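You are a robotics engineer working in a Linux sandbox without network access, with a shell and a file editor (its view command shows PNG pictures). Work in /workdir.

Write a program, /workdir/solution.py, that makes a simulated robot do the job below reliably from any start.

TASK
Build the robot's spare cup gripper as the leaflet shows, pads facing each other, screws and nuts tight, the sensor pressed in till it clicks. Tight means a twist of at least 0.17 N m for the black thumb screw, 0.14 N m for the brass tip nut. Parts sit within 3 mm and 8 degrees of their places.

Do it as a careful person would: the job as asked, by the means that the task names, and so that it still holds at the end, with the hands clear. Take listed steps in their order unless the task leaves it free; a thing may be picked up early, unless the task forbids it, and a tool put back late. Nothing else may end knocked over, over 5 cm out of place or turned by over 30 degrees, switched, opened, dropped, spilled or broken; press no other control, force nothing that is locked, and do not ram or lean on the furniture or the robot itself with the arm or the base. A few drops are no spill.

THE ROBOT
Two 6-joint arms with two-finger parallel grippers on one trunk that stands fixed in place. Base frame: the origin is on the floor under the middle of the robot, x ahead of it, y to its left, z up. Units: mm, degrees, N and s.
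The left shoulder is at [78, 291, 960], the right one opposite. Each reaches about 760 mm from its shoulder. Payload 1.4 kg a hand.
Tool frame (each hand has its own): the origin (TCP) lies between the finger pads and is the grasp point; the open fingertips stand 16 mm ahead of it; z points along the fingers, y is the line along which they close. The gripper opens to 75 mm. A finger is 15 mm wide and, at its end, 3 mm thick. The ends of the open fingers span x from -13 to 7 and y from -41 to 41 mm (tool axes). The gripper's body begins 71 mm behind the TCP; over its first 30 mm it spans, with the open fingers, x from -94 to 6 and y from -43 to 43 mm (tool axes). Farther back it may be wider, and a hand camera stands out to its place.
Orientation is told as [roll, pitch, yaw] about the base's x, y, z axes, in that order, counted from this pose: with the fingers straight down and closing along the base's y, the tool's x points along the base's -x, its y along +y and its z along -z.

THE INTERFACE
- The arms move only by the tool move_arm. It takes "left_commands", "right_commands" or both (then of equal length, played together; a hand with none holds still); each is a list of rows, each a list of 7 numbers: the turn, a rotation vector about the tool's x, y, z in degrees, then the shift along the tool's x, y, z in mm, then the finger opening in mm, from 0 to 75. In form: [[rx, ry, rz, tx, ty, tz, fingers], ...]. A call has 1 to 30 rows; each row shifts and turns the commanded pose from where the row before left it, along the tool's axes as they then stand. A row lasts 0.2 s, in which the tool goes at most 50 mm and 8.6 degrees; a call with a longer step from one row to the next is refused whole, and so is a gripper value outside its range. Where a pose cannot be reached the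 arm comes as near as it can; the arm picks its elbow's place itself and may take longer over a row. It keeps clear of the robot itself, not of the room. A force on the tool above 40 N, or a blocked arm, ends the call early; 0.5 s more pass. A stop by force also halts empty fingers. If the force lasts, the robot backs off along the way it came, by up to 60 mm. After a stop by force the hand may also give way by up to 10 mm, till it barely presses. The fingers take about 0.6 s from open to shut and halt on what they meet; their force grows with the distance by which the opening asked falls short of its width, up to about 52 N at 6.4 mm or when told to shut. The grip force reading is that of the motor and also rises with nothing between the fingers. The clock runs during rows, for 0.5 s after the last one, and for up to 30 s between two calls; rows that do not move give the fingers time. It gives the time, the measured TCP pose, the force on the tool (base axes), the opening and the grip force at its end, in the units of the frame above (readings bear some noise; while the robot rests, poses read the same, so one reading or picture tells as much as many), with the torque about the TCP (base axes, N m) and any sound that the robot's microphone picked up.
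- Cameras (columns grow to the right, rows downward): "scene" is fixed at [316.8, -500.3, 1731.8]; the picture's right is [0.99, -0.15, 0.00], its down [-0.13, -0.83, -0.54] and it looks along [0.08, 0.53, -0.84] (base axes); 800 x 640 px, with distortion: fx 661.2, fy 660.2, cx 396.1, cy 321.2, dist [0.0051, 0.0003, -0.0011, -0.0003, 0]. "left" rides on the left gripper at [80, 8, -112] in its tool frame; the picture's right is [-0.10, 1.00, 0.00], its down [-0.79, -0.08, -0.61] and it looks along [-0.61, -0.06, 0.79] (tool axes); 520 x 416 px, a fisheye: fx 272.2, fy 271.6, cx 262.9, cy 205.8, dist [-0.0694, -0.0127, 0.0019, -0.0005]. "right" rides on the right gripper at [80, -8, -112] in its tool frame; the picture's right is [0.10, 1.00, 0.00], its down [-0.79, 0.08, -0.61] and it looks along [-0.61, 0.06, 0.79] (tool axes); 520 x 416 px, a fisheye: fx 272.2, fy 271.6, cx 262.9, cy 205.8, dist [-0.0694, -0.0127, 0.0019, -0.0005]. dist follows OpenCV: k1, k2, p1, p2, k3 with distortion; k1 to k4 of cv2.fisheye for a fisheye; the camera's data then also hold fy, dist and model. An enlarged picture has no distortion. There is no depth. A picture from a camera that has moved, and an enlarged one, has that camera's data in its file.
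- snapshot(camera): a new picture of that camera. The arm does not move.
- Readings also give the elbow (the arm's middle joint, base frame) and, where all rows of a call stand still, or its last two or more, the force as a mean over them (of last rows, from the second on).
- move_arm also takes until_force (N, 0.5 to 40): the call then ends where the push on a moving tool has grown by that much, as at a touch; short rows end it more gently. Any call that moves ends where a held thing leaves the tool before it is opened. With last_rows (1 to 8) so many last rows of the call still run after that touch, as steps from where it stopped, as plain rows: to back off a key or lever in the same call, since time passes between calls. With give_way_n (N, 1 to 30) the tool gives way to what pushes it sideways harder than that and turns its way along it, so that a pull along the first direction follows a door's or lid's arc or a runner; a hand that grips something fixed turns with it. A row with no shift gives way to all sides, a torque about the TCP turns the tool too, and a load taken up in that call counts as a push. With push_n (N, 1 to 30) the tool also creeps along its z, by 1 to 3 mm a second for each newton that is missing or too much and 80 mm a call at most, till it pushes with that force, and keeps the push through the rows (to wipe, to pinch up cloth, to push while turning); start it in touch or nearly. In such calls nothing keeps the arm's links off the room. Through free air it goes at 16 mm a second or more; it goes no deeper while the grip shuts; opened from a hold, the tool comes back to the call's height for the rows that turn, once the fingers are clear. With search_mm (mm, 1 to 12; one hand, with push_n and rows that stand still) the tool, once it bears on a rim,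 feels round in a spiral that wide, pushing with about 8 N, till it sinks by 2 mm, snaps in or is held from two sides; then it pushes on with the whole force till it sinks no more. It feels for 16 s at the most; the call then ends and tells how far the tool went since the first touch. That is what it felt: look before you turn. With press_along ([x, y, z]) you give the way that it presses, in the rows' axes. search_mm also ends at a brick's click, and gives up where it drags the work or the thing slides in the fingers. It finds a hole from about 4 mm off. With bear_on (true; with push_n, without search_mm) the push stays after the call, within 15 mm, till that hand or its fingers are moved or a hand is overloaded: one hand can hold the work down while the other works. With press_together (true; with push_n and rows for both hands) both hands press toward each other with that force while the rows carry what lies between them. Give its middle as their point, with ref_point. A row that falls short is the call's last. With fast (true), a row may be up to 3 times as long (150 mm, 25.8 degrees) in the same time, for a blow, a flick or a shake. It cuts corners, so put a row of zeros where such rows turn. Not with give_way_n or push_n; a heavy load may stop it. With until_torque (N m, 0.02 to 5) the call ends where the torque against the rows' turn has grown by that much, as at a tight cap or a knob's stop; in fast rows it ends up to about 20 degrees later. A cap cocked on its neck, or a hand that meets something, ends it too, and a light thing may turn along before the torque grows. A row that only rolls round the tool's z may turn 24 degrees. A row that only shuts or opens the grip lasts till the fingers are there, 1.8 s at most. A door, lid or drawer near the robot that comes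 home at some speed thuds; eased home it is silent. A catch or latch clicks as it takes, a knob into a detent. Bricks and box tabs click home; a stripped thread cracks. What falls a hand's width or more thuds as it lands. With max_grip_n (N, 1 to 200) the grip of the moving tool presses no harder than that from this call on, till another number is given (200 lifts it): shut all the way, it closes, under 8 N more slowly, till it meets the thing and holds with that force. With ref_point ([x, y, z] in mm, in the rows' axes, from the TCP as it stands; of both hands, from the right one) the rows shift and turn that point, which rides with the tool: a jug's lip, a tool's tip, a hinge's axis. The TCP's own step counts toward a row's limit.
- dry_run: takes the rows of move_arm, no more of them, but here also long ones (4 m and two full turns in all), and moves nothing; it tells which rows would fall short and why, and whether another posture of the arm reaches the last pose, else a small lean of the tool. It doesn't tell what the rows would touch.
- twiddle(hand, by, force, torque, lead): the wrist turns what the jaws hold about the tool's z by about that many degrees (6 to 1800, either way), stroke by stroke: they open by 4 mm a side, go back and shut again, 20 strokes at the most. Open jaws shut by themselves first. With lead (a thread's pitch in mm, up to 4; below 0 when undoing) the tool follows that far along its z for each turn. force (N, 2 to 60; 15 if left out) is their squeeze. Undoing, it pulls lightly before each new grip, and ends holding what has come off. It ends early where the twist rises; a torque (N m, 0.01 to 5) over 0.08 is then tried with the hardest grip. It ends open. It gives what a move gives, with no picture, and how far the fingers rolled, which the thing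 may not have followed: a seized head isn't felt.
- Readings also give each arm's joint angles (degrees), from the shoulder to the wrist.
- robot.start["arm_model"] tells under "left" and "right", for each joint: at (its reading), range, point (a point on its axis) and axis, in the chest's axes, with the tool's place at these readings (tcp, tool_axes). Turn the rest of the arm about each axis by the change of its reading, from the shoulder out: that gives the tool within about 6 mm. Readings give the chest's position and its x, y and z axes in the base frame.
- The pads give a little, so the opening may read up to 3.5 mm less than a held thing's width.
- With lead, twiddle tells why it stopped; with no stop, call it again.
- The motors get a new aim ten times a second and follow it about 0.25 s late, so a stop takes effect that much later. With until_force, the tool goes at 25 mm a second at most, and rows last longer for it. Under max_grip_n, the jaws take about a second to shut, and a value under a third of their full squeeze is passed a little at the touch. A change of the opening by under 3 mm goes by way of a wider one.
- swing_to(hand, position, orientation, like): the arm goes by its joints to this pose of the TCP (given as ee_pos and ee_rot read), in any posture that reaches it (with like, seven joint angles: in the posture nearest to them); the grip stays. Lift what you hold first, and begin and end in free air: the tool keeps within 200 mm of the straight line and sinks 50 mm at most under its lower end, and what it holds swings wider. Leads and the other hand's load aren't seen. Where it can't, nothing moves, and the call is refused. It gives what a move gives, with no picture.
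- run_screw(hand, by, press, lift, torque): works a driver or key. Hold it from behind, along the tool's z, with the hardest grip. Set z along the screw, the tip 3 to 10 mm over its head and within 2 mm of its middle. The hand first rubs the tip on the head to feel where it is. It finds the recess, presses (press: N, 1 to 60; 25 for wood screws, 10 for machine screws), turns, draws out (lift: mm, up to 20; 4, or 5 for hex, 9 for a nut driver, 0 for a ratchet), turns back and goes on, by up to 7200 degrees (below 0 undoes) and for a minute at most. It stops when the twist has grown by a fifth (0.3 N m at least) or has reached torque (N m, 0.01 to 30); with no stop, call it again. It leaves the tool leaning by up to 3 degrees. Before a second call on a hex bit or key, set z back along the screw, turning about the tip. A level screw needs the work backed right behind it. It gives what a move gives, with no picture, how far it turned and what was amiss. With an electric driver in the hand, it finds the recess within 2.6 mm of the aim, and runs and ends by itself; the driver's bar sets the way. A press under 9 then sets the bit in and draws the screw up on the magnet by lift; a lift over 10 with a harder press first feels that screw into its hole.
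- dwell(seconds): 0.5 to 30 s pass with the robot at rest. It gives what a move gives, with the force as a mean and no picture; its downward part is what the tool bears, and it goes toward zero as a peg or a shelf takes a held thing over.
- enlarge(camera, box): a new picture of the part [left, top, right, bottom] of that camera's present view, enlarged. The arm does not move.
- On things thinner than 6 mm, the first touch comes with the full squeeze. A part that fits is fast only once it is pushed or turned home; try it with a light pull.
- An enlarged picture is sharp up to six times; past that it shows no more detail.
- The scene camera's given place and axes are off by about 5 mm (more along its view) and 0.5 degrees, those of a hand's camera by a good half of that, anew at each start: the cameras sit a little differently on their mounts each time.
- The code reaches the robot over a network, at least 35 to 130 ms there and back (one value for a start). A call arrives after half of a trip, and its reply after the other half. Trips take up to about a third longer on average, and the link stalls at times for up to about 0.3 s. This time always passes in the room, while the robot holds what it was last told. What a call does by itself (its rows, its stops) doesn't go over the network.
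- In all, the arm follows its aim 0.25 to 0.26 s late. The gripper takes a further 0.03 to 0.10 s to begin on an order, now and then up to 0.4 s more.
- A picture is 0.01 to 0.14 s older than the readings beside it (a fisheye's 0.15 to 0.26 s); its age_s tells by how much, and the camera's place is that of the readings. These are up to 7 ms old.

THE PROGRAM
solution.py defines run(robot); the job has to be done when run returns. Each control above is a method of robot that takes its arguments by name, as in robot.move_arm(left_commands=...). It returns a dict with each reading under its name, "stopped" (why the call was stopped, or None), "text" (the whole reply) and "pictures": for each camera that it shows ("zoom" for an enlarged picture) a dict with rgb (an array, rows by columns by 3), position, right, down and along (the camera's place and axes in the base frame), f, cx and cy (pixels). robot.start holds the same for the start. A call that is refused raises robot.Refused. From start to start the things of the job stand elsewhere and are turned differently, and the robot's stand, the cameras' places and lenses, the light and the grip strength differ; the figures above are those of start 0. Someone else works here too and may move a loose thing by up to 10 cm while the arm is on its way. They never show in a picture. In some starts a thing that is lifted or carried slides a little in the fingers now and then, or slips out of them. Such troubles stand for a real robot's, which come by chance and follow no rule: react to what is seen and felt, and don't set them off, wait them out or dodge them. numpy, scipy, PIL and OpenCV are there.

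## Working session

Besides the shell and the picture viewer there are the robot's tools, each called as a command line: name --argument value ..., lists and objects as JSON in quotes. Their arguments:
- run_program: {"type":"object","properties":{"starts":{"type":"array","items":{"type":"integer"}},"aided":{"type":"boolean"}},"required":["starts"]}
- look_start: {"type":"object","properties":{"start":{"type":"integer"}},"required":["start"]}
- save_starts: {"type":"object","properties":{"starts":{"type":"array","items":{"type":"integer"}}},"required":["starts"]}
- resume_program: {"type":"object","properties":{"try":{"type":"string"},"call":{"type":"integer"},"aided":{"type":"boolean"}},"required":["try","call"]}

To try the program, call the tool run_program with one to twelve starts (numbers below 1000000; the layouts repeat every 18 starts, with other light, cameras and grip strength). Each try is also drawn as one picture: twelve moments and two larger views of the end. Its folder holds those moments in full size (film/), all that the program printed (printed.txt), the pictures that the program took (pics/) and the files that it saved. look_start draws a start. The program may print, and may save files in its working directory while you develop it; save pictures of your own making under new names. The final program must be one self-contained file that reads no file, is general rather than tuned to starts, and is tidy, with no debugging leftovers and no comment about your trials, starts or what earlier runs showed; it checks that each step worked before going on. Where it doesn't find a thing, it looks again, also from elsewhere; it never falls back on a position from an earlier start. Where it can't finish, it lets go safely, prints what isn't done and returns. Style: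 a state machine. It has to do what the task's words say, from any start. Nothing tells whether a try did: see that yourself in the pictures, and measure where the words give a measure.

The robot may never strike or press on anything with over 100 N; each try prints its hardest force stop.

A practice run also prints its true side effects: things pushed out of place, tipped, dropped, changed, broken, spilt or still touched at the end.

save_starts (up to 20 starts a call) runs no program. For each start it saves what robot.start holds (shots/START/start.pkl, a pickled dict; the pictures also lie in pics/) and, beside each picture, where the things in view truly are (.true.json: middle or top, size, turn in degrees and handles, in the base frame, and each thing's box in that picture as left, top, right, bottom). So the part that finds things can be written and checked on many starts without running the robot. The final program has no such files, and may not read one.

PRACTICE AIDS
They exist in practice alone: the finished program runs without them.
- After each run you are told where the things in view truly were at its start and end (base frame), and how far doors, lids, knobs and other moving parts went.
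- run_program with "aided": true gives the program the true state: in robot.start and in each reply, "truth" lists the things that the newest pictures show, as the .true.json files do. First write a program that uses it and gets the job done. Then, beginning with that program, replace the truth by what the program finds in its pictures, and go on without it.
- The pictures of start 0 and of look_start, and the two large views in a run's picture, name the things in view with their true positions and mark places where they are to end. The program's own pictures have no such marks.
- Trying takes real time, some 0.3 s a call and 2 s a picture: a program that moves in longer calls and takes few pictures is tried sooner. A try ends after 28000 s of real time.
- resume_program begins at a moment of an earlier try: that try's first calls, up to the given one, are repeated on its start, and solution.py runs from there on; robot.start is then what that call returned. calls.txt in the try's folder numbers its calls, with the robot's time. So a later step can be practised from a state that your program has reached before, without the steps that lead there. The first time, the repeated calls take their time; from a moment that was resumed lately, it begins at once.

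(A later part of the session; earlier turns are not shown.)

```bash
cd /workdir; cat src/m1_geom.py src/m2_kin.py src/m3_shapes.py
```

```text
import functools
import itertools

import cv2
import numpy as np
from scipy.spatial import ConvexHull
from scipy.spatial.transform import Rotation


# ----------------------------------------------------------------------------
# Poses: 4 x 4 matrices in mm; angles in degrees
# ----------------------------------------------------------------------------

UP = np.array([0.0, 0.0, 1.0])
FINGERS_DOWN = np.diag([-1.0, 1.0, -1.0])


def norm(v):
    return np.linalg.norm(v, axis=-1)


def unit(v):
    v = np.asarray(v, float)
    return v / np.maximum(norm(v), 1e-12)[..., None]


def wrap(angle, period=360.0):
    return (angle + period / 2) % period - period / 2


def turn(vector):
    return cv2.Rodrigues(np.radians(np.asarray(vector, float)))[0]


def turn_of(matrix):
    return Rotation.from_matrix(matrix).as_rotvec(degrees=True)


def pose(position=(0, 0, 0), axes=None):
    result = np.eye(4)
    result[:3, 3] = position
    if axes is not None:
        result[:3, :3] = axes
    return result


def flat(x=0.0, y=0.0, z=0.0, yaw=0.0):
    return pose((x, y, z), turn((0, 0, yaw)))


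def spin(x=0.0, y=0.0, z=0.0):
    return pose(axes=turn((x, y, z)))


def inv(frame):
    return np.linalg.inv(frame)


def apply(frame, points):
    return np.asarray(points, float) @ frame[:3, :3].T + frame[:3, 3]


def shifted(frame, by):
    return pose(frame[:3, 3] + by, frame[:3, :3])


def step(vector):
    """The pose of a shift (first three numbers) and a turn (last three)."""
    return pose(vector[:3], turn(vector[3:]))


def step_of(frame):
    return np.r_[frame[:3, 3], turn_of(frame[:3, :3])]


def gap(a, b):
    """Distance and angle between two poses."""
    between = step_of(inv(a) @ b)
    return norm(between[:3]), norm(between[3:])


def blend(a, b, share):
    return a @ step(step_of(inv(a) @ b) * share)


def yaw_of(frame):
    return np.degrees(np.arctan2(frame[1, 0] - frame[0, 1], frame[0, 0] + frame[1, 1]))


def tilt_of(frame):
    return np.degrees(np.arccos(np.clip(frame[2, 2], -1, 1)))


def carry_step(frame):
    """The matrix that tells a step of this frame as a step of the frame it is given in."""
    axes = frame[:3, :3]
    return np.block([[axes, np.radians(np.cross(frame[:3, 3], axes.T).T)], [np.zeros((3, 3)), axes]])


def grid(*axes):
    return np.stack(np.meshgrid(*axes, indexing="ij"), -1).reshape(-1, len(axes)).astype(float)


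def span(reach, pitch):
    count = int(np.ceil(reach / pitch))
    return np.linspace(-reach, reach, 2 * count + 1)


def turns(vectors):
    """Many turns at once, as poses."""
    result = np.tile(np.eye(4), (len(vectors), 1, 1))
    result[:, :3, :3] = Rotation.from_rotvec(vectors, degrees=True).as_matrix()
    return result
from m1_geom import *


# ----------------------------------------------------------------------------
# Kinematics of one arm
# ----------------------------------------------------------------------------

class Chain:
    """Forward and inverse kinematics, from the arm model that the robot reports."""

    MOVING = [0, 1, 3, 4, 5, 6]
    SQUARE = np.array([0.0, 0, 90, 90, 90, 0])

    def __init__(self, model, chest):
        self.limits = np.array(model["range"])[self.MOVING]
        self.zero = np.array(model["at"])[self.MOVING]
        self.points = np.array(model["point"])[self.MOVING] + chest
        self.axes = unit(np.array(model["axis"])[self.MOVING])
        self.tool = pose(np.add(model["tcp"], chest),
                         Rotation.from_matrix(np.transpose(model["tool_axes"])).as_matrix())
        self.tool, self.points, self.axes = self.forward(self.SQUARE)
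        self.zero = self.SQUARE
        self.base = np.r_[self.points[0, :2], self.points[1, 2]]
        self.signs = np.sign([self.axes[0, 2], self.axes[4, 0], self.axes[5, 2]])
        wrist = np.r_[self.points[5, :2], self.points[4, 2]]
        forearm = self.points[3] - self.points[2]
        self.wrist_in_tool = apply(inv(self.tool), wrist)
        self.shoulder_out = self.points[1, 0] - self.points[0, 0]
        self.upper_length = norm(self.points[2] - self.points[1])
        self.fore_length = norm(forearm)
        self.fore_rise = np.arctan2(forearm[2], forearm[0])
        self.wrist_length = self.points[3, 2] - wrist[2]

    def forward(self, joints):
        """The tool's pose, and a point on and the direction of each joint's axis."""
        carried, points, axes = np.eye(4), [], []
        for point, axis, angle in zip(self.points, self.axes, joints - self.zero):
            points.append(apply(carried, point))
            axes.append(carried[:3, :3] @ axis)
            rotation = turn(axis * angle)
            carried = carried @ pose(point - rotation @ point, rotation)
        return carried @ self.tool, np.array(points), np.array(axes)

    def inverse(self, tools):
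        """Joint angles for many tool poses, and the degrees that each has to spare (below 0: out of reach)."""
        tools = np.asarray(tools).reshape(-1, 4, 4)
        wrist = tools[:, :3, :3] @ self.wrist_in_tool + tools[:, :3, 3] - self.base
        heading = np.arctan2(wrist[:, 1], wrist[:, 0])
        out = np.stack([np.cos(heading), np.sin(heading), 0 * heading], 1)
        side = np.stack([-out[:, 1], out[:, 0], 0 * heading], 1)
        along = tools[:, :3, 2]
        lean = np.arctan2((along * out).sum(1), -along[:, 2])
        swing = np.arcsin(np.clip((along * side).sum(1), -1, 1))
        cross_axis = out * np.cos(lean)[:, None] + UP * np.sin(lean)[:, None]
        roll = np.arctan2(-(cross_axis * tools[:, :3, 1]).sum(1), -(cross_axis * tools[:, :3, 0]).sum(1))
        far = norm(wrist[:, :2]) - self.shoulder_out - self.wrist_length * np.sin(lean)
        high = wrist[:, 2] + self.wrist_length * np.cos(lean)
        upper, fore = self.upper_length, self.fore_length
        cosine = (far ** 2 + high ** 2 - upper ** 2 - fore ** 2) / (2 * upper * fore)
        bend = np.arccos(np.clip(cosine, -1, 1))
        shoulder = np.arctan2(far, high) - np.arctan2(fore * np.sin(bend), upper + fore * np.cos(bend))
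        elbow = bend + self.fore_rise
        joints = np.degrees(np.stack([heading * self.signs[0], shoulder, elbow, np.pi - lean - shoulder - elbow,
                                      np.pi / 2 + swing * self.signs[1], roll * self.signs[2]], 1))
        spare = np.minimum(joints - self.limits[:, 0], self.limits[:, 1] - joints).min(1)
        stretch = (upper + fore - np.hypot(far, high)) * 0.6
        return joints, np.minimum(np.minimum(spare, stretch), (norm(wrist[:, :2]) - 110) * 0.5)


class Calibration:
    """Learns where the hand camera truly is at given joint readings, from sightings of the housing.

    Unknowns: a small misplacement before and after each joint, and each joint's offset, sag and gain.
    """

    MASSES = np.array([1.3, 1.0, 0.45, 0.4, 0.6])
    MIDDLE = np.array([0.0, 30, 80, 50, 90, 0])
    PLAY = np.array([0.17, 0.06, 0.06, 0.12, 0.15, 0.15])
    SPREAD = np.r_[[12, 12, 6, 0.8, 0.8, 1.0], np.tile([0.8, 0.8, 0.8, 0.35, 0.35, 0.35], 5),
                   [3, 3, 3, 0.5, 0.5, 0.5], [1.5, 1.5, 1.5, 3, 3, 3], [0.01, 0.1, 0.2, 0.5, 0.5, 0.5], [0.2] * 6]

    def __init__(self, chain, mount):
        self.chain, self.mount = chain, mount
        self.errors = np.zeros(len(self.SPREAD))
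        self.doubt = np.diag(self.SPREAD ** 2)
        self.sightings = []

    def loads(self, joints):
        tool, points, axes = self.chain.forward(joints)
        centres = np.vstack([(points[1:4] + points[2:5]) / 2, points[5], apply(tool, (-44, 0, -90))])
        levers = centres[None] - points[:, None]
        moments = (axes[:, None, 1] * levers[..., 0] - axes[:, None, 0] * levers[..., 1]) * self.MASSES * 9.81e-3
        return np.triu(moments, -1).sum(1)

    def camera(self, joints, with_jacobian=False):
        chain, loads, travel = self.chain, self.loads(joints), (joints - self.MIDDLE) / 60
        links, (offset, sag, gain) = self.errors[:42].reshape(7, 6), self.errors[42:].reshape(3, 6)
        angles = joints - chain.zero + offset + sag * loads + gain * travel
        end = chain.tool @ self.mount
        legs = np.diff(np.vstack([np.zeros(3), chain.points, end[:3, 3]]), axis=0)
        frames, carried = [], np.eye(4)
        for k in range(7):
            carried = carried @ pose(legs[k] + links[k, :3], turn(links[k, 3:]))
            frames.append(carried)
            carried = carried @ pose(axes=turn(chain.axes[k] * angles[k]) if k < 6 else end[:3, :3])
        if not with_jacobian:
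            return carried
        blocks = [carry_step(inv(carried) @ frame) for frame in frames]
        turns = np.stack([block[:, 3:] @ axis for block, axis in zip(blocks, chain.axes)], 1)
        return carried, np.hstack(blocks + [turns, turns * loads, turns * travel])

    def uncertainty(self, joints):
        """The covariance of a step of the predicted camera."""
        jacobian = self.camera(joints, True)[1]
        play = jacobian[:, 42:48] * self.PLAY
        return jacobian @ self.doubt @ jacobian.T + play @ play.T

    def learn(self, joints, camera, covariance):
        self.sightings = [old for old in self.sightings if np.abs(old["joints"] - joints).max() > 6]
        self.sightings.append({"joints": joints, "camera": camera, "covariance": covariance})
        young = len(self.sightings) < 25
        for _ in range(3 if young else 1):
            for sighting in self.sightings if young else self.sightings[-1:]:
                predicted, jacobian = self.camera(sighting["joints"], True)
                play = jacobian[:, 42:48] * self.PLAY
                sighting.update(jacobian=jacobian, weight=np.linalg.inv(sighting["covariance"] + play @ play.T),
                                target=step_of(inv(predicted) @ sighting["camera"]) + jacobian @ self.errors)
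            jacobians, weights, targets = (np.array([sighting[key] for sighting in self.sightings])
                                           for key in ("jacobian", "weight", "target"))
            trust = np.ones(len(targets))
            for _ in range(4):
                weighted = (weights @ jacobians * trust[:, None, None]).reshape(-1, len(self.errors))
                self.doubt = np.linalg.inv(weighted.T @ jacobians.reshape(weighted.shape) + np.diag(self.SPREAD ** -2.0))
                self.errors = self.doubt @ weighted.T @ targets.ravel()
                misses = targets - jacobians @ self.errors
                trust = 1 / (1 + np.einsum("ni,nij,nj->n", misses, weights, misses) / 25)
from m1_geom import *


# ----------------------------------------------------------------------------
# Shapes: edges to match in pictures, convex blocks that hide edges and need clearance
# ----------------------------------------------------------------------------

def rect(x0, x1, y0, y1, radius=0.0):
    corners = [(x1, y1), (x0, y1), (x0, y0), (x1, y0)]
    if not radius:
        return np.array(corners, float)
    arcs = []
    for k, (corner, inward) in enumerate(zip(corners, [(-1, -1), (1, -1), (1, 1), (-1, 1)])):
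        angles = np.radians(np.linspace(0, 90, 7) + 90 * k)
        arcs.append(corner + radius * (np.array(inward) + np.c_[np.cos(angles), np.sin(angles)]))
    return np.vstack(arcs)


def square(side, x=0.0, y=0.0):
    return rect(x - side / 2, x + side / 2, y - side / 2, y + side / 2)


def circle(radius, x=0.0, y=0.0, count=60):
    angles = np.linspace(0, 2 * np.pi, count, endpoint=False)
    return np.c_[x + radius * np.cos(angles), y + radius * np.sin(angles)]


def raised(outline, z):
    return np.c_[outline, np.full(len(outline), float(z))]


class Shape:
    def __init__(self, name):
        self.name = name
        self.paths, self.barrels, self.blocks = [], [], []
        self.cache = {}

    def line(self, *points):
        self.paths.append(np.array(points, float))

    def rim(self, outline, z):
        self.line(*raised(np.vstack([outline, outline[:1]]), z))

    def uprights(self, outline, z0, z1):
        for x, y in outline:
            self.line((x, y, z0), (x, y, z1))

    def hull(self, points):
        hull = ConvexHull(points)
        self.blocks.append((hull.points[hull.vertices], np.unique(hull.equations.round(5), axis=0)))

    def block(self, outline, z0, z1, top=None):
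        self.hull(np.vstack([raised(outline, z0), raised(outline if top is None else top, z1)]))

    def box(self, outline, z0, z1):
        self.block(outline, z0, z1)
        self.rim(outline, z0)
        self.rim(outline, z1)
        self.uprights(outline, z0, z1)

    def pierced(self, outer, inner, z0, z1):
        """Four blocks round a rectangular opening."""
        low, high = inner.min(0), inner.max(0)
        for axis in (0, 1):
            for clamp, limit in ((np.minimum, low[axis]), (np.maximum, high[axis])):
                part = outer.copy()
                part[:, axis] = clamp(part[:, axis], limit)
                self.block(part, z0, z1)

    def barrel(self, radius, z0, z1, x=0.0, y=0.0):
        self.barrels.append((np.array([x, y]), radius, z0, z1))
        self.block(circle(radius, x, y, 20), z0, z1)

    def cone(self, r0, z0, r1, z1):
        self.block(circle(r0, count=20), z0, z1, circle(r1, count=20))
        self.rim(circle(r1), z1)

    def add(self, other, place):
        """Take in the edges and blocks of another shape; place may mirror it."""
        for path in other.paths:
            self.line(*apply(place, path))
        for points, _ in other.blocks:
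            self.hull(apply(place, points))

    def corners(self):
        if "corners" not in self.cache:
            self.cache["corners"] = np.vstack([points for points, _ in self.blocks])
        return self.cache["corners"]

    def ball(self):
        """The centre and radius of a ball that holds the shape."""
        if "ball" not in self.cache:
            centre = (self.corners().min(0) + self.corners().max(0)) / 2
            self.cache["ball"] = centre, norm(self.corners() - centre).max()
        return self.cache["ball"]

    def cloud(self):
        """Points along the edges of all blocks."""
        if "cloud" not in self.cache:
            strands = [self.corners()]
            for points, planes in self.blocks:
                touching = (np.abs(points @ planes[:, :3].T + planes[:, 3]) < 0.01).astype(int)
                for a, b in zip(*np.nonzero(np.triu(touching @ touching.T, 1) > 1)):
                    count = min(int(norm(points[a] - points[b]) / 7), 20)
                    strands.append(np.linspace(points[a], points[b], count + 2)[1:-1])
            points = np.vstack(strands)
            self.cache["cloud"] = points[np.unique((points / 2).round(), axis=0, return_index=True)[1]]
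        return self.cache["cloud"]

    def planes(self):
        if "planes" not in self.cache:
            sizes = [len(planes) for _, planes in self.blocks]
            self.cache["planes"] = (np.vstack([planes for _, planes in self.blocks]).astype(np.float32),
                                    np.cumsum([0] + sizes[:-1]))
        return self.cache["planes"]

    def distance(self, points):
        """A lower bound on how far each point lies outside; below 0 inside."""
        planes, firsts = self.planes()
        heights = np.asarray(points, np.float32) @ planes[:, :3].T + planes[:, 3]
        return np.maximum.reduceat(heights, firsts, axis=-1).min(-1)

    def hides(self, points, eye, grow):
        """Which of the points this shape, grown by so much, hides from the eye."""
        planes, firsts = self.planes()
        heights = points.astype(np.float32) @ planes[:, :3].T + (planes[:, 3] - np.float32(grow))
        rates = (planes[:, :3] @ eye + planes[:, 3] - grow).astype(np.float32) - heights
        rates[np.abs(rates) < 1e-6] = 1e-6
        crossing = -heights / rates
        enter = np.maximum.reduceat(np.where(rates < 0, crossing, 0), firsts, axis=1)
        leave = np.minimum.reduceat(np.where(rates > 0, crossing, 1), firsts, axis=1)
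        return (np.maximum(enter, 0) < np.minimum(leave, 1)).any(1)

    def edge_points(self, eye, spacing):
        """Points on the edges that the eye sees, their directions and the number of their edge."""
        spacing = 2 ** (round(2 * np.log2(spacing)) / 2)
        if spacing not in self.cache:
            self.cache[spacing] = [along_path(path, spacing) for path in self.paths]
        strands = list(self.cache[spacing])
        for centre, radius, z0, z1 in self.barrels:
            away = eye[:2] - centre
            opening = np.arccos(min(1.0, radius / max(norm(away), 1e-6)))
            for angle in np.arctan2(away[1], away[0]) + np.array([opening, -opening]):
                x, y = centre + radius * np.array([np.cos(angle), np.sin(angle)])
                strands.append(along_path(np.array([(x, y, z0), (x, y, z1)]), spacing))
        points = np.vstack([strand[0] for strand in strands])
        directions = np.vstack([strand[1] for strand in strands])
        numbers = np.repeat(np.arange(len(strands)), [len(strand[0]) for strand in strands])
        across = norm(np.cross(directions, unit(points - eye)))
        seen = (np.arange(len(points)) * 0.618 % 1 < across + 0.1) & (across > 0.15)
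        seen[seen] = ~self.hides(points[seen], eye, -0.06)
        return points[seen], directions[seen], numbers[seen]


def along_path(path, spacing):
    legs = np.diff(path, axis=0)
    ends = np.r_[0, np.cumsum(norm(legs))]
    count = max(int(round(ends[-1] / spacing)), 8 if len(path) > 8 else 1)
    at = (np.arange(count) + 0.5) * ends[-1] / count
    leg = np.searchsorted(ends, at) - 1
    directions = unit(legs)[leg]
    return path[leg] + directions * (at - ends[leg])[:, None], directions


def clearance(shape, frame, other, other_frame, enough):
    """The room between two shapes, as far as it is less than enough."""
    between = inv(frame) @ other_frame
    (centre, radius), (other_centre, other_radius) = shape.ball(), other.ball()
    if norm(apply(between, other_centre) - centre) > radius + other_radius + enough:
        return enough
    room = enough
    for solid, probe, place in ((shape, other, between), (other, shape, inv(between))):
        centre, radius = probe.ball()
        if solid.distance(apply(place, centre)) > radius + enough:
            return enough
        points = apply(place, probe.cloud())
        near = ((points > solid.corners().min(0) - enough) & (points < solid.corners().max(0) + enough)).all(1)
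        if near.any():
            room = min(room, float(solid.distance(points[near]).min()))
    return room


def hidden(points, eye, shape, frame, grow=0.0):
    """Which of the points a placed shape hides from the eye."""
    centre, radius = shape.ball()
    result = np.zeros(len(points), bool)
    rays, towards = unit(points - eye), apply(frame, centre) - eye
    near = towards @ towards - np.maximum(rays @ towards, 0) ** 2 < (radius + grow) ** 2
    if near.any():
        back = inv(frame)
        result[near] = shape.hides(apply(back, points[near]), apply(back, eye), grow)
    return result
```

```bash
cd /workdir; cat src/m4_parts.py src/m6_arm.py
```

```text
from m3_shapes import *


# ----------------------------------------------------------------------------
# The kit. A part's origin lies at its foot, on the axis that it goes in along; x points to the housing's middle.
# ----------------------------------------------------------------------------

TABLE = 740.0
HOUSING_HEIGHT = 70.0


def housing_shape():
    shape, outer, pocket = Shape("housing"), rect(-114, 114, -28, 28, 8), rect(-78, 78, -19.5, 19.5)
    for outline, z in ((outer, 0), (outer, -37), (pocket, 0), (pocket, -9.75)):
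        shape.rim(outline, z)
    shape.pierced(outer, pocket, -9.75, 0)
    shape.block(outer, -37, -9.75)
    for side in (1, -1):
        shape.rim(circle(3.4, 102 * side), 0)
        shape.rim(circle(3.2, 86 * side, -17 * side), 0)
    shape.block(square(6), -9.75, -2.4)
    shape.rim(square(6), -2.4)
    shape.rim(square(4), -0.9)
    shape.block(circle(28, count=12), -61, -37)
    shape.block(circle(40, count=16), -61, -53)
    shape.box(rect(-89.3, 89.3, -59.2, 59.2), -70, -61)
    for x, y in grid((-78, 78), (-48, 48)):
        shape.rim(circle(4.3, x, y), -59.5)
    return shape


def pinion_shape():
    shape, bore = Shape("pinion"), square(6.5)
    angles = np.radians(np.arange(16)[:, None] * 22.5 + [-8.9, -3, 3, 8.9]).ravel()
    teeth = np.c_[np.cos(angles), np.sin(angles)] * np.tile([8.62, 10.2, 10.2, 8.62], 16)[:, None]
    shape.rim(teeth, 9)
    shape.rim(bore, 9)
    shape.rim(bore, 0)
    shape.pierced(circle(8.6, count=16), bore, 0, 9)
    return shape


def rack_shape():
    shape = Shape("jaw rack")
    shape.box(rect(-11, 82, 9.9, 18.9), 0.3, 9.7)
    shape.box(rect(-10.9, 10.5, -9.3, 9.9), 0.3, 9.7)
    for side, z0, z1, z2 in ((16, 9.7, 16.8, 18.2), (11.9, 18.2, 79.5, 81)):
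        shape.box(square(side), z0, z1)
        shape.block(square(side), z1, z2, square(side - 2))
        shape.rim(square(side - 2), z2)
    shape.barrel(2.6, 81, 91)
    shape.cone(2.6, 91, 1.7, 93)
    return shape


def dowel_shape():
    shape = Shape("dowel")
    shape.barrel(3, 2, 24)
    shape.cone(3, 24, 2, 26)
    shape.cone(3, 2, 2, 0)
    return shape


def cover_shape():
    shape, outer = Shape("cover"), rect(-114, 114, -28, 28, 8)
    shape.rim(outer, 0.2)
    shape.rim(outer, 6)
    shape.rim(circle(5), 6)
    for side in (1, -1):
        window = side * rect(42, 74, -8.4, 8.4)
        shape.rim(window, 6)
        shape.rim(window, 0.2)
        shape.rim(circle(3.4, 102 * side), 6)
        shape.rim(circle(3.25, 86 * side, -17 * side), 6)
        shape.pierced(side * np.maximum(outer, (0, -28)), window, 0, 6)
    return shape


def screw_shape():
    shape = Shape("thumb screw")
    for radius, z0, z1 in ((2.65, 0.6, 14), (5.95, 14, 25), (11.8, 25, 35)):
        shape.barrel(radius, z0, z1)
        shape.rim(circle(radius), z0)
    shape.cone(11.8, 35, 10.75, 36)
    return shape


def sensor_shape():
    shape = Shape("sensor")
    for radius, z0, z1 in ((4.6, 0, 5), (11, 5, 16.8)):
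        shape.barrel(radius, z0, z1)
        shape.rim(circle(radius), z0)
    shape.cone(11, 16.8, 9.55, 19)
    shape.rim(circle(6.55), 19)
    return shape


def finger_shape():
    shape, outer, bore = Shape("finger"), rect(-9.9, 17, -11.85, 11.85), square(12.7)
    half = np.array([(-9.9, 11.85), (17, 11.85), (17, 4.55), (14.5, 4.55), (14.5, 8), (9.95, 8)])
    shape.rim(np.vstack([half, half[::-1] * (1, -1)]), 56)
    shape.rim(bore, 56)
    shape.rim(bore, 0)
    shape.rim(outer, 0)
    shape.uprights(outer, 0, 56)
    shape.line((17, 4.55, 56), (17, 4.55, 11.2), (17, -4.55, 11.2), (17, -4.55, 56))
    shape.pierced(rect(-9.9, 9.95, -11.85, 11.85), bore, 0, 56)
    shape.block(rect(9, 17, -11.85, 11.85), 0, 11.2)
    for side in (1, -1):
        shape.block(rect(9, 17, 8 * side, 11.85 * side), 0, 56)
        shape.block(rect(14.5, 17, 4.55 * side, 11.85 * side), 0, 56)
    return shape


def pad_shape():
    shape, face = Shape("pad"), np.array([(0, 15.9), (7.35, 15.9), (3.9, 0), (7.35, -15.9), (0, -15.9)])
    shape.rim(face, 0)
    shape.rim(face, 45)
    shape.uprights(face, 0, 45)
    for side in (1, -1):
        shape.block(np.vstack([face[:3], [(0, -0.2), (3.9, -0.2)]]) * (1, side), 0, 45)
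    shape.box(rect(-7.35, -3.8, -7.57, 7.57), 0.8, 44.2)
    shape.box(rect(-4, 0.1, -4.05, 4.05), 0.8, 44.2)
    return shape


def plate_shape():
    shape, outer, bore = Shape("tip plate"), rect(-10, 20, -12, 12, 3), square(13)
    for outline, z in itertools.product((outer, bore), (0, 9)):
        shape.rim(outline, z)
    for x, y in grid((-7, 17), (-9, 9)):
        shape.barrels.append((np.array([x, y]), 3, 0, 9))
    shape.pierced(outer, bore, 0, 9)
    return shape


def nut_shape():
    shape = Shape("tip nut")
    for radius, z0, z1 in ((8.2, 0, 4.1), (10.8, 4.1, 12.8)):
        shape.barrel(radius, z0, z1)
        shape.rim(circle(radius), z0)
    shape.cone(10.8, 12.8, 10.1, 13.7)
    shape.rim(circle(3.95), 13.7)
    shape.rim(circle(3.95), 0)
    return shape


@functools.lru_cache(None)
def jaws_shape(opening):
    """The robot's own fingers, in the tool's frame."""
    jaw, tip = Shape("jaw"), [(5.7, 0, 15.8), (5.7, 2.85, 15.8), (-5.35, 2.85, 16), (-5.35, 0, 16)]
    waist = [(6, 0, 3.1), (6, 7.75, -12.35), (-24.4, 7.75, -12.35), (-16.9, 0, 3.1)]
    root = [(6, 3.2, -50), (6, 23.4, -50), (-52, 23.4, -50), (-57.5, 2.95, -42)]
    jaw.line(root[3], waist[3], tip[3], tip[0], tip[1], waist[1], root[1])
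    jaw.hull(tip + waist)
    jaw.hull(waist + root)
    jaw.hull(root + list(grid((6, -80), (3, 25), (-58,))))
    jaw.hull(grid((6, -94), (2, 26), (-57, -72)))
    shape = Shape("jaws")
    shape.add(jaw, flat(y=opening / 2))
    shape.add(jaw, np.diag([1.0, -1, 1, 1]) @ flat(y=opening / 2))
    shape.hull(grid((7, -94), (-48, 48), (-64, -100)))
    return shape


@functools.lru_cache(None)
def wrist_shape():
    """What rides behind the fingers: the motors, and the camera on its stalk."""
    shape = Shape("wrist")
    shape.block(circle(31, -44, count=8), -140, -100)
    shape.block(circle(48, -44, count=8), -205, -135)
    shape.block(rect(-20, 85, -14, 14), -134, -116)
    shape.hull([(x, y, z) for x, z in ((90, -102), (68, -119), (85, -142), (108, -124)) for y in (-23, 23)])
    return shape


def board_shape():
    shape, outer = Shape("board"), rect(-125, 125, -60, 60, 3)
    shape.block(outer, 0, 16)
    shape.rim(outer, 0)
    for outline in [outer] + BOARD_HOLES:
        shape.rim(outline, 16)
    return shape


def cradle_shape():
    shape = Shape("cradle")
    shape.block(rect(-100, 100, -8, 8), -12, -0.5)
    for x in (-30, 30):
        shape.block(rect(x - 5, x + 5, -34, 34), -12, -0.5)
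    return shape


def leaflet_shape():
    shape = Shape("leaflet")
    face = [(-211, 0, 2), (211, 0, 2), (211, -151.5, 264), (-211, -151.5, 264)]
    shape.line(*face, face[0])
    shape.hull(face + [(x, y - 5, z - 2) for x, y, z in face])
    shape.block(rect(-211, 211, -190, -5), 0, 2)
    return shape


class Kind:
    """One sort of part.

    colour: its hue against the table's, how far that may stray, and its darkest and lightest tone.
    turns: how many turns about its axis look alike (0: it is round). flips: it looks alike upside down.
    grips: for each, the point that the pads close on, their heading, the width, and how far behind
    the fingertips that point may lie.
    """

    def __init__(self, shape, count, weight_centre, colour, grips, turns=1, flips=False):
        self.name, self.shape, self.count, self.colour, self.grips = shape.name, shape, count, colour, grips
        self.weight_centre = np.array(weight_centre, float)
        self.height = shape.corners()[:, 2].max()
        self.round = turns == 0
        self.turns = turns
        self.alike = [flat(yaw=yaw) for yaw in np.arange(0, 360, 360 / (turns or 24))]
        if flips:
            self.alike += [turned @ flat(z=self.height) @ spin(x=180) for turned in self.alike]
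        self.alike = np.array(self.alike)

    def rests(self):
        """The poses in which it can lie on a level face, centred over the origin, each with its angle of tipping."""
        corners, rests = self.shape.corners(), []
        for down in np.vstack([-UP, UP, np.unique(ConvexHull(corners).equations[:, :3].round(3), axis=0)]):
            down = unit((norm(down[:2]), 0, down[2]) if self.round or self.turns > 2 else down)
            axis = np.cross(down, -UP)
            frame = spin(*unit(axis if norm(axis) > 1e-6 else (0, 1, 0)) * np.degrees(np.arccos(-down[2])))
            points, weight = apply(frame, corners), apply(frame, self.weight_centre)
            floor = points[:, 2].min()
            foot = cv2.convexHull(points[points[:, 2] < floor + 0.9, :2].astype(np.float32))
            tipping = np.degrees(np.arctan2(cv2.pointPolygonTest(foot, tuple(weight[:2]), True), weight[2] - floor))
            if not rests or tipping > 10 and all((self.alike[:, :3, :3] @ rest[2, :3] @ down).min() > -0.99 for rest, _ in rests):
                rests.append((shifted(frame, -np.r_[apply(frame, self.shape.ball()[0])[:2], floor]), tipping))
        return rests

    def yaws(self, rest, pitch):
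        """The turns of a resting part about the vertical that differ from one another."""
        if abs(rest[2, 2]) < 0.99:
            return np.arange(0, 360, pitch)
        return np.arange(0, 360 / self.turns if self.turns else 1, pitch)

    def nearest(self, frame, other):
        """Of the poses that look like frame, the one that is turned least from the other."""
        choices = frame @ self.alike
        best = choices[np.argmax(np.einsum("nij,ij->n", choices[:, :3, :3], other[:3, :3]))]
        return best @ flat(yaw=yaw_of(inv(best) @ other)) if self.round else best


DOWEL_HOLES = [(100, 30), (50, 30)]
BOARD_HOLES = ([circle(3.5, *spot) for spot in DOWEL_HOLES + [(100, -32), (40, -32)]] + [circle(5.5, -20, -32)]
               + [rect(x - 8.2, x + 8.2, y - 16.5, y + 16.5) for x, y in ((-35, 30), (-95, 5))])
BRASS, ORANGE, BLUE, WOOD = (92, 25, -9, 9), (55, 25, -9, 9), (222, 20, -9, 9), (105, 35, 0.3, 9)
STEEL, WHITE, GREY, BLACK = (217, 45, -9, 9), (217, 45, -0.1, 9), (217, 45, -0.8, 1), (265, 95, -9, 0.35)

HOUSING, CRADLE, LEAFLET = housing_shape(), cradle_shape(), leaflet_shape()
BOARD = Kind(board_shape(), 1, (0, 0, 8), WOOD, [])
PINION = Kind(pinion_shape(), 1, (0, 0, 4.5), BRASS,
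              [((0, 0, 5.5), heading, 20, (3.5, 2)) for heading in (0, 22.5, 45, 67.5)], turns=4, flips=True)
RACK = Kind(rack_shape(), 2, (12.5, 5, 23.5), STEEL, [((0, 0, z), heading, 12, (9,)) for z in (68, 45) for heading in (0, 90)])
DOWEL = Kind(dowel_shape(), 2, (0, 0, 13), STEEL, [((0, 0, 21), 0, 6, (6, 3, 0, -2))], turns=0, flips=True)
COVER = Kind(cover_shape(), 1, (0, 0, 3), BLUE, [((x, 0, 3.5), 0, 56, (6, 3, 1.5, 0)) for x in (0, 12, 24)], turns=2)
SCREW = Kind(screw_shape(), 2, (0, 0, 25), BLACK, [((0, 0, 30.5), 0, 24, (7, 3))], turns=0)
SENSOR = Kind(sensor_shape(), 1, (0, 0, 11.5), BLACK, [((0, 0, 12), 0, 22, (6, 4))], turns=0)
FINGER = Kind(finger_shape(), 2, (3, 0, 27), WHITE,
              [((3.5, 0, z), heading, width, (9, 5)) for z in (44, 28, 12) for heading, width in ((0, 24), (90, 27))])
PAD = Kind(pad_shape(), 2, (0.5, 0, 22.5), ORANGE, [((3.7, 0, 34), 0, 32, (9, 4, 0))], flips=True)
PLATE = Kind(plate_shape(), 2, (6.5, 0, 4.5), GREY,
             [((5, 0, 4.5), heading, width, (2.5, 1)) for heading, width in ((0, 24), (90, 30))], flips=True)
NUT = Kind(nut_shape(), 2, (0, 0, 7.5), BRASS, [((0, 0, 9), 0, 22, (6, 4, 2))], turns=0)
KINDS = [PINION, RACK, DOWEL, COVER, SCREW, SENSOR, FINGER, PAD, PLATE, NUT]


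class Seat:
    """Where one part goes: its place on the housing, or on the part in another seat.

    entries: the heights over that place at which it has to pass an opening or a pin, the highest first.
    """

    def __init__(self, kind, place, entries, base=None):
        self.kind, self.place, self.entries, self.base = kind, place, entries, base
        self.part, self.fastened = None, kind not in (SCREW, SENSOR, NUT)

    def frame(self, housing):
        return (self.base.part.frame if self.base else housing) @ self.place


def leaflet_steps():
    """The seats, step by step as the leaflet lists them; within a step the order is free."""
    ends = flat(), flat(yaw=180)
    racks = [Seat(RACK, end @ flat(-58, 0, -10), [10]) for end in ends]
    fingers = [Seat(FINGER, flat(z=18.2), [75, 63], rack) for rack in racks]
    return [[Seat(PINION, flat(z=-9.8), [9])],
            racks,
            [Seat(DOWEL, end @ flat(-86, 17, -10), [10]) for end in ends],
            [Seat(COVER, flat(), [83, 71, 16])],
            [Seat(SCREW, end @ flat(-102, 0, -8), [14]) for end in ends],
            [Seat(SENSOR, flat(z=1), [5])],
            fingers,
            [Seat(PAD, flat(17.3, 0, 11.2), [45], finger) for finger in fingers],
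            [Seat(PLATE, flat(z=74.2), [19, 7], rack) for rack in racks],
            [Seat(NUT, flat(z=83.2), [10], rack) for rack in racks]]
from m2_kin import *
from m4_parts import *
from m5_vision import *


# ----------------------------------------------------------------------------
# One arm. Tool poses are true ones unless they are called commands.
# ----------------------------------------------------------------------------

class Setback(Exception):
    """Something did not go as planned; the state machine tries again."""


def camera_of(picture):
    axes = np.transpose([picture["right"], picture["down"], picture["along"]])
    return pose(picture["position"], Rotation.from_matrix(axes).as_matrix())


def box_round(lens, local, smallest):
    """The part of a camera's whole picture that shows these points of the camera's frame."""
    slopes = local[:, :2] / np.maximum(local[:, 2:], 5.0)
    if lens["model"] == "fisheye":
        radius = np.maximum(norm(slopes), 1e-6)
        angle = np.minimum(np.arctan(radius), 1.05)
        slopes = slopes * (angle * np.polyval(np.r_[lens["dist"][::-1], 1], angle ** 2) / radius)[:, None]
    size = np.array(np.shape(lens["rgb"])[1::-1])
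    pixels = np.clip(slopes * lens["f"] + (lens["cx"], lens["cy"]), 0, size)
    half = np.minimum(np.maximum(np.ptp(pixels, axis=0), smallest), size) / 2
    centre = np.clip((pixels.min(0) + pixels.max(0)) / 2, half, size - half)
    return [int(round(value)) for value in np.r_[centre - half, centre + half]]


class Arm:
    WIDEST = 75.0
    FOLDED = np.array([0.0, -18, 116, 72, 90, 0])

    def __init__(self, cell, side):
        start = cell.robot.start
        self.cell, self.side = cell, side
        self.chain = Chain(start["arm_model"][side], np.array(start["chest position"]))
        self.lens = start["pictures"][side]
        self.read(start)
        self.aim = self.reading
        self.asked = self.WIDEST
        self.mount = inv(self.reading) @ camera_of(self.lens)
        self.calibration = Calibration(self.chain, self.mount)
        self.calibrated = False
        self.trim = np.eye(4)
        self.held, self.grasp = None, None
        self.parked = self.FOLDED + (-45, 0, 0, 0, 0, 0)

    def read(self, reply):
        side = self.side
        axes = Rotation.from_euler("xyz", reply[side + "_ee_rot"], degrees=True).as_matrix() @ FINGERS_DOWN
        self.reading = pose(reply[side + "_ee_pos"], axes)
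        self.joints = np.array(reply[side + "_joint angles"], float)[Chain.MOVING]
        finer = self.chain.inverse(self.reading)[0][0]
        if np.abs(finer - self.joints).max() < 1:
            self.joints = finer
        self.force = np.array(reply[side + "_force"], float)
        self.torque = np.array(reply[side + "_wrist_torque"], float)
        self.opening = float(reply[side + "_opening"])

    def tool_at(self, joints):
        return self.trim @ self.calibration.camera(joints) @ inv(self.mount)

    def tool(self):
        return self.tool_at(self.joints)

    def command_for(self, tool):
        command = tool
        for _ in range(3):
            joints = self.chain.inverse(command)[0][0]
            command = tool @ inv(self.tool_at(joints)) @ self.chain.forward(joints)[0]
        return command

    def joints_for(self, tool):
        """The joint angles that come nearest to this tool pose."""
        joints = self.chain.inverse(self.command_for(tool))[0][0]
        return np.clip(joints, self.chain.limits[:, 0] + 1, self.chain.limits[:, 1] - 1)

    def solids(self, tool, opening=None):
        solids = [(jaws_shape(round(self.opening if opening is None else opening)), tool), (wrist_shape(), tool)]
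        return solids + ([(self.held.kind.shape, tool @ self.grasp)] if self.held else [])

    def links(self, joints):
        """A rough shape of the arm from its foot to its wrist."""
        shape, points = Shape("arm"), self.chain.forward(joints)[1]
        points[0, 2] -= 40
        for ends in zip(points[:4], points[1:]):
            shape.hull(np.vstack([end + 36 * grid(*[(-1, 1)] * 3) for end in ends]))
        return shape

    def blockers(self):
        tool = self.tool()
        return [(jaws_shape(round(self.opening)), tool, 0.8), (wrist_shape(), tool, -3), (self.links(self.joints), np.eye(4), 0)]

    # Moving

    def play(self, commands, rest=1, **options):
        """Send one row for each command. Returns why the arm stopped early, or None."""
        rows = []
        for command in list(commands) + [None] * rest:
            change = np.zeros(6) if command is None else step_of(inv(self.aim) @ command)
            rows.append([*map(float, change[3:]), *map(float, change[:3]), float(self.asked)])
            self.aim = self.aim if command is None else command
        for first in range(0, len(rows), 30):
            reply = self.cell.call("move_arm", **{self.side + "_commands": rows[first:first + 30]}, **options)
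            if reply["stopped"] or "out of reach" in reply["text"] or "push_n" in options:
                self.aim = self.reading
                return reply["stopped"]
        return None

    def line_to(self, command, pace=20.0, start=None):
        start = self.aim if start is None else start
        distance, angle = gap(start, command)
        count = int(np.ceil(max(distance / pace, angle / 8, 1e-3)))
        return [blend(start, command, (k + 1) / count) for k in range(count)]

    def slide(self, tool, pace=20.0, **options):
        """Go straight to a tool pose."""
        return self.play(self.line_to(self.command_for(tool), pace), **options)

    def shift(self, by, pace=20.0, **options):
        return self.play(self.line_to(shifted(self.aim, by), pace), **options)

    def settle(self, tool, within=0.6, angle=0.9, tries=4, point=(0, 0, 10), pace=15.0):
        """Go straight to a tool pose, and work off what friction and sag leave of the way for a point of the tool."""
        self.slide(tool, pace)
        for _ in range(tries):
            miss = apply(tool, point) - apply(self.tool(), point)
            if gap(self.tool(), tool)[1] > angle:
                self.aim = blend(self.aim, self.reading, 0.7)
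                self.slide(tool)
                angle += 0.3
            elif norm(miss * (1, 1, 0.6)) > within:
                self.aim = shifted(self.aim, -0.85 * miss)
                self.shift(0.85 * miss)
            else:
                break

    def set_jaws(self, opening, **options):
        self.asked = float(np.clip(opening, 0, self.WIDEST))
        self.play([], rest=2, **options)

    def route(self, goal, height, opening):
        """Joint angles on a way up to this height, across and down to the goal, and the room that it lacks."""
        ladders = []
        for joints in (self.joints, goal):
            tool = self.tool_at(joints)
            rises = np.arange(height - tool[2, 3], 0, -35.0)[::-1]
            ladders.append([joints] + [self.joints_for(shifted(tool, UP * rise)) for rise in rises])
        up, down = ladders
        count = int(np.ceil(np.abs((down[-1] - up[-1]) / (3, 4, 4, 8, 8, 12)).max() + 1e-3))
        way = up[:-1] + list(np.linspace(up[-1], down[-1], count + 1)) + down[-2::-1]
        tools = [self.tool_at(joints) for joints in way]
        rooms = np.array([self.cell.room(self.solids(tool, opening), 25, self.held) for tool in tools])
        spots = np.array([tool[:3, 3] for tool in tools])
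        wanted = np.minimum(22, np.minimum(*(min(rooms[k], 8) - 2 + 0.5 * norm((spots - spots[k])[:, :2]) for k in (0, -1))))
        return way, max(0.0, (wanted - rooms).max())

    def swing(self, goal, opening=None):
        """Go to these joint angles, over whatever stands in the way."""
        self.cell.make_way(self)
        self.asked = self.asked if opening is None else float(min(opening, self.WIDEST))
        widest = self.opening if self.held else max(self.opening, self.asked)
        lowest = min(self.tool()[2, 3], self.tool_at(goal)[2, 3])
        if norm((self.tool() - self.tool_at(goal))[:2, 3]) > 60:
            hanging = self.tool()[2, 3] - min(apply(frame, shape.corners())[:, 2].min() for shape, frame in self.solids(self.tool()))
            lowest = max(lowest, TABLE + RACK.height + 12 + hanging)
        best = None
        for height in np.r_[lowest, np.arange(lowest + 25, TABLE + 330, 30)]:
            way, lack = self.route(goal, height, widest)
            if best is None or lack < best[1] - 1:
                best = way, lack
            if lack < 1:
                break
        commands = [self.aim]
        for joints in best[0][1:]:
            commands += self.line_to(self.chain.forward(joints)[0], 8.0, commands[-1])
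        stopped = self.play(thinned(commands, 32 if self.held else 44), rest=2)
        if gap(self.aim, self.reading)[0] > 12:
            self.aim = self.reading
        if stopped:
            raise Setback("the %s arm was stopped on its way: %s" % (self.side, stopped))

    def travel(self, tool, opening=None, within=2.0):
        if gap(self.tool(), tool)[0] > 80:
            self.trim = np.eye(4)
        self.swing(self.joints_for(tool), opening)
        if within and gap(self.tool(), tool)[0] > within:
            self.aim = blend(self.aim, self.reading, 0.7)
            self.settle(tool, within, within, 2)

    # Looking

    def view(self, points, margin=8.0):
        """An enlarged picture of these points and so much round them."""
        camera = self.tool() @ self.mount
        local = apply(inv(camera), points)
        local = np.vstack([local + corner for corner in grid((-margin, margin), (-margin, margin), (0,))])
        reply = self.cell.call("enlarge", camera=self.side, box=box_round(self.lens, local, 87))
        return View(reply["pictures"]["zoom"], camera, [(jaws_shape(round(self.opening)), inv(self.mount), 0.8)])

    def viewpoints(self, target, distances, slants):
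        """Tool poses within reach, and their joint angles, from which the camera sees a point past the fingers."""
        heading = np.degrees(np.arctan2(*(target - self.chain.base)[1::-1]))
        lean, swing, roll, distance, slant = grid(np.arange(-30, 76, 15), span(40, 20), span(100, 25), distances, slants).T
        tools = (flat(yaw=heading) @ turns(np.outer(lean, (0, -1, 0))) @ turns(np.outer(swing, (1, 0, 0)))
                 @ turns(np.outer(roll, UP)) @ pose(axes=FINGERS_DOWN))
        seen = self.mount[:3, 3] + distance[:, None] * turns(np.outer(slant, (0, -1, 0)))[:, :3, 2]
        tools[:, :3, 3] = target - np.einsum("nij,nj->ni", tools[:, :3, :3], seen)
        joints, spare = self.chain.inverse(tools)
        usable = (spare > 7) & (joints[:, 2] > 42)
        return tools[usable], joints[usable]


def thinned(commands, pace):
    """Rows as long as allowed along a finely stepped way, with a gentle start and end."""
    kept, last = [], commands[0]
    left = np.r_[np.cumsum([gap(a, b)[0] for a, b in zip(commands, commands[1:])][::-1])[::-1], 0]
    for k in range(1, len(commands) - 1):
        distance, angle = gap(last, commands[k + 1])
        if angle > 8.4 or distance > min(pace, 16 + 0.5 * min(left[k], left[0] - left[k])):
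            last = commands[k]
            kept.append(last)
    return kept + commands[-1:]
```

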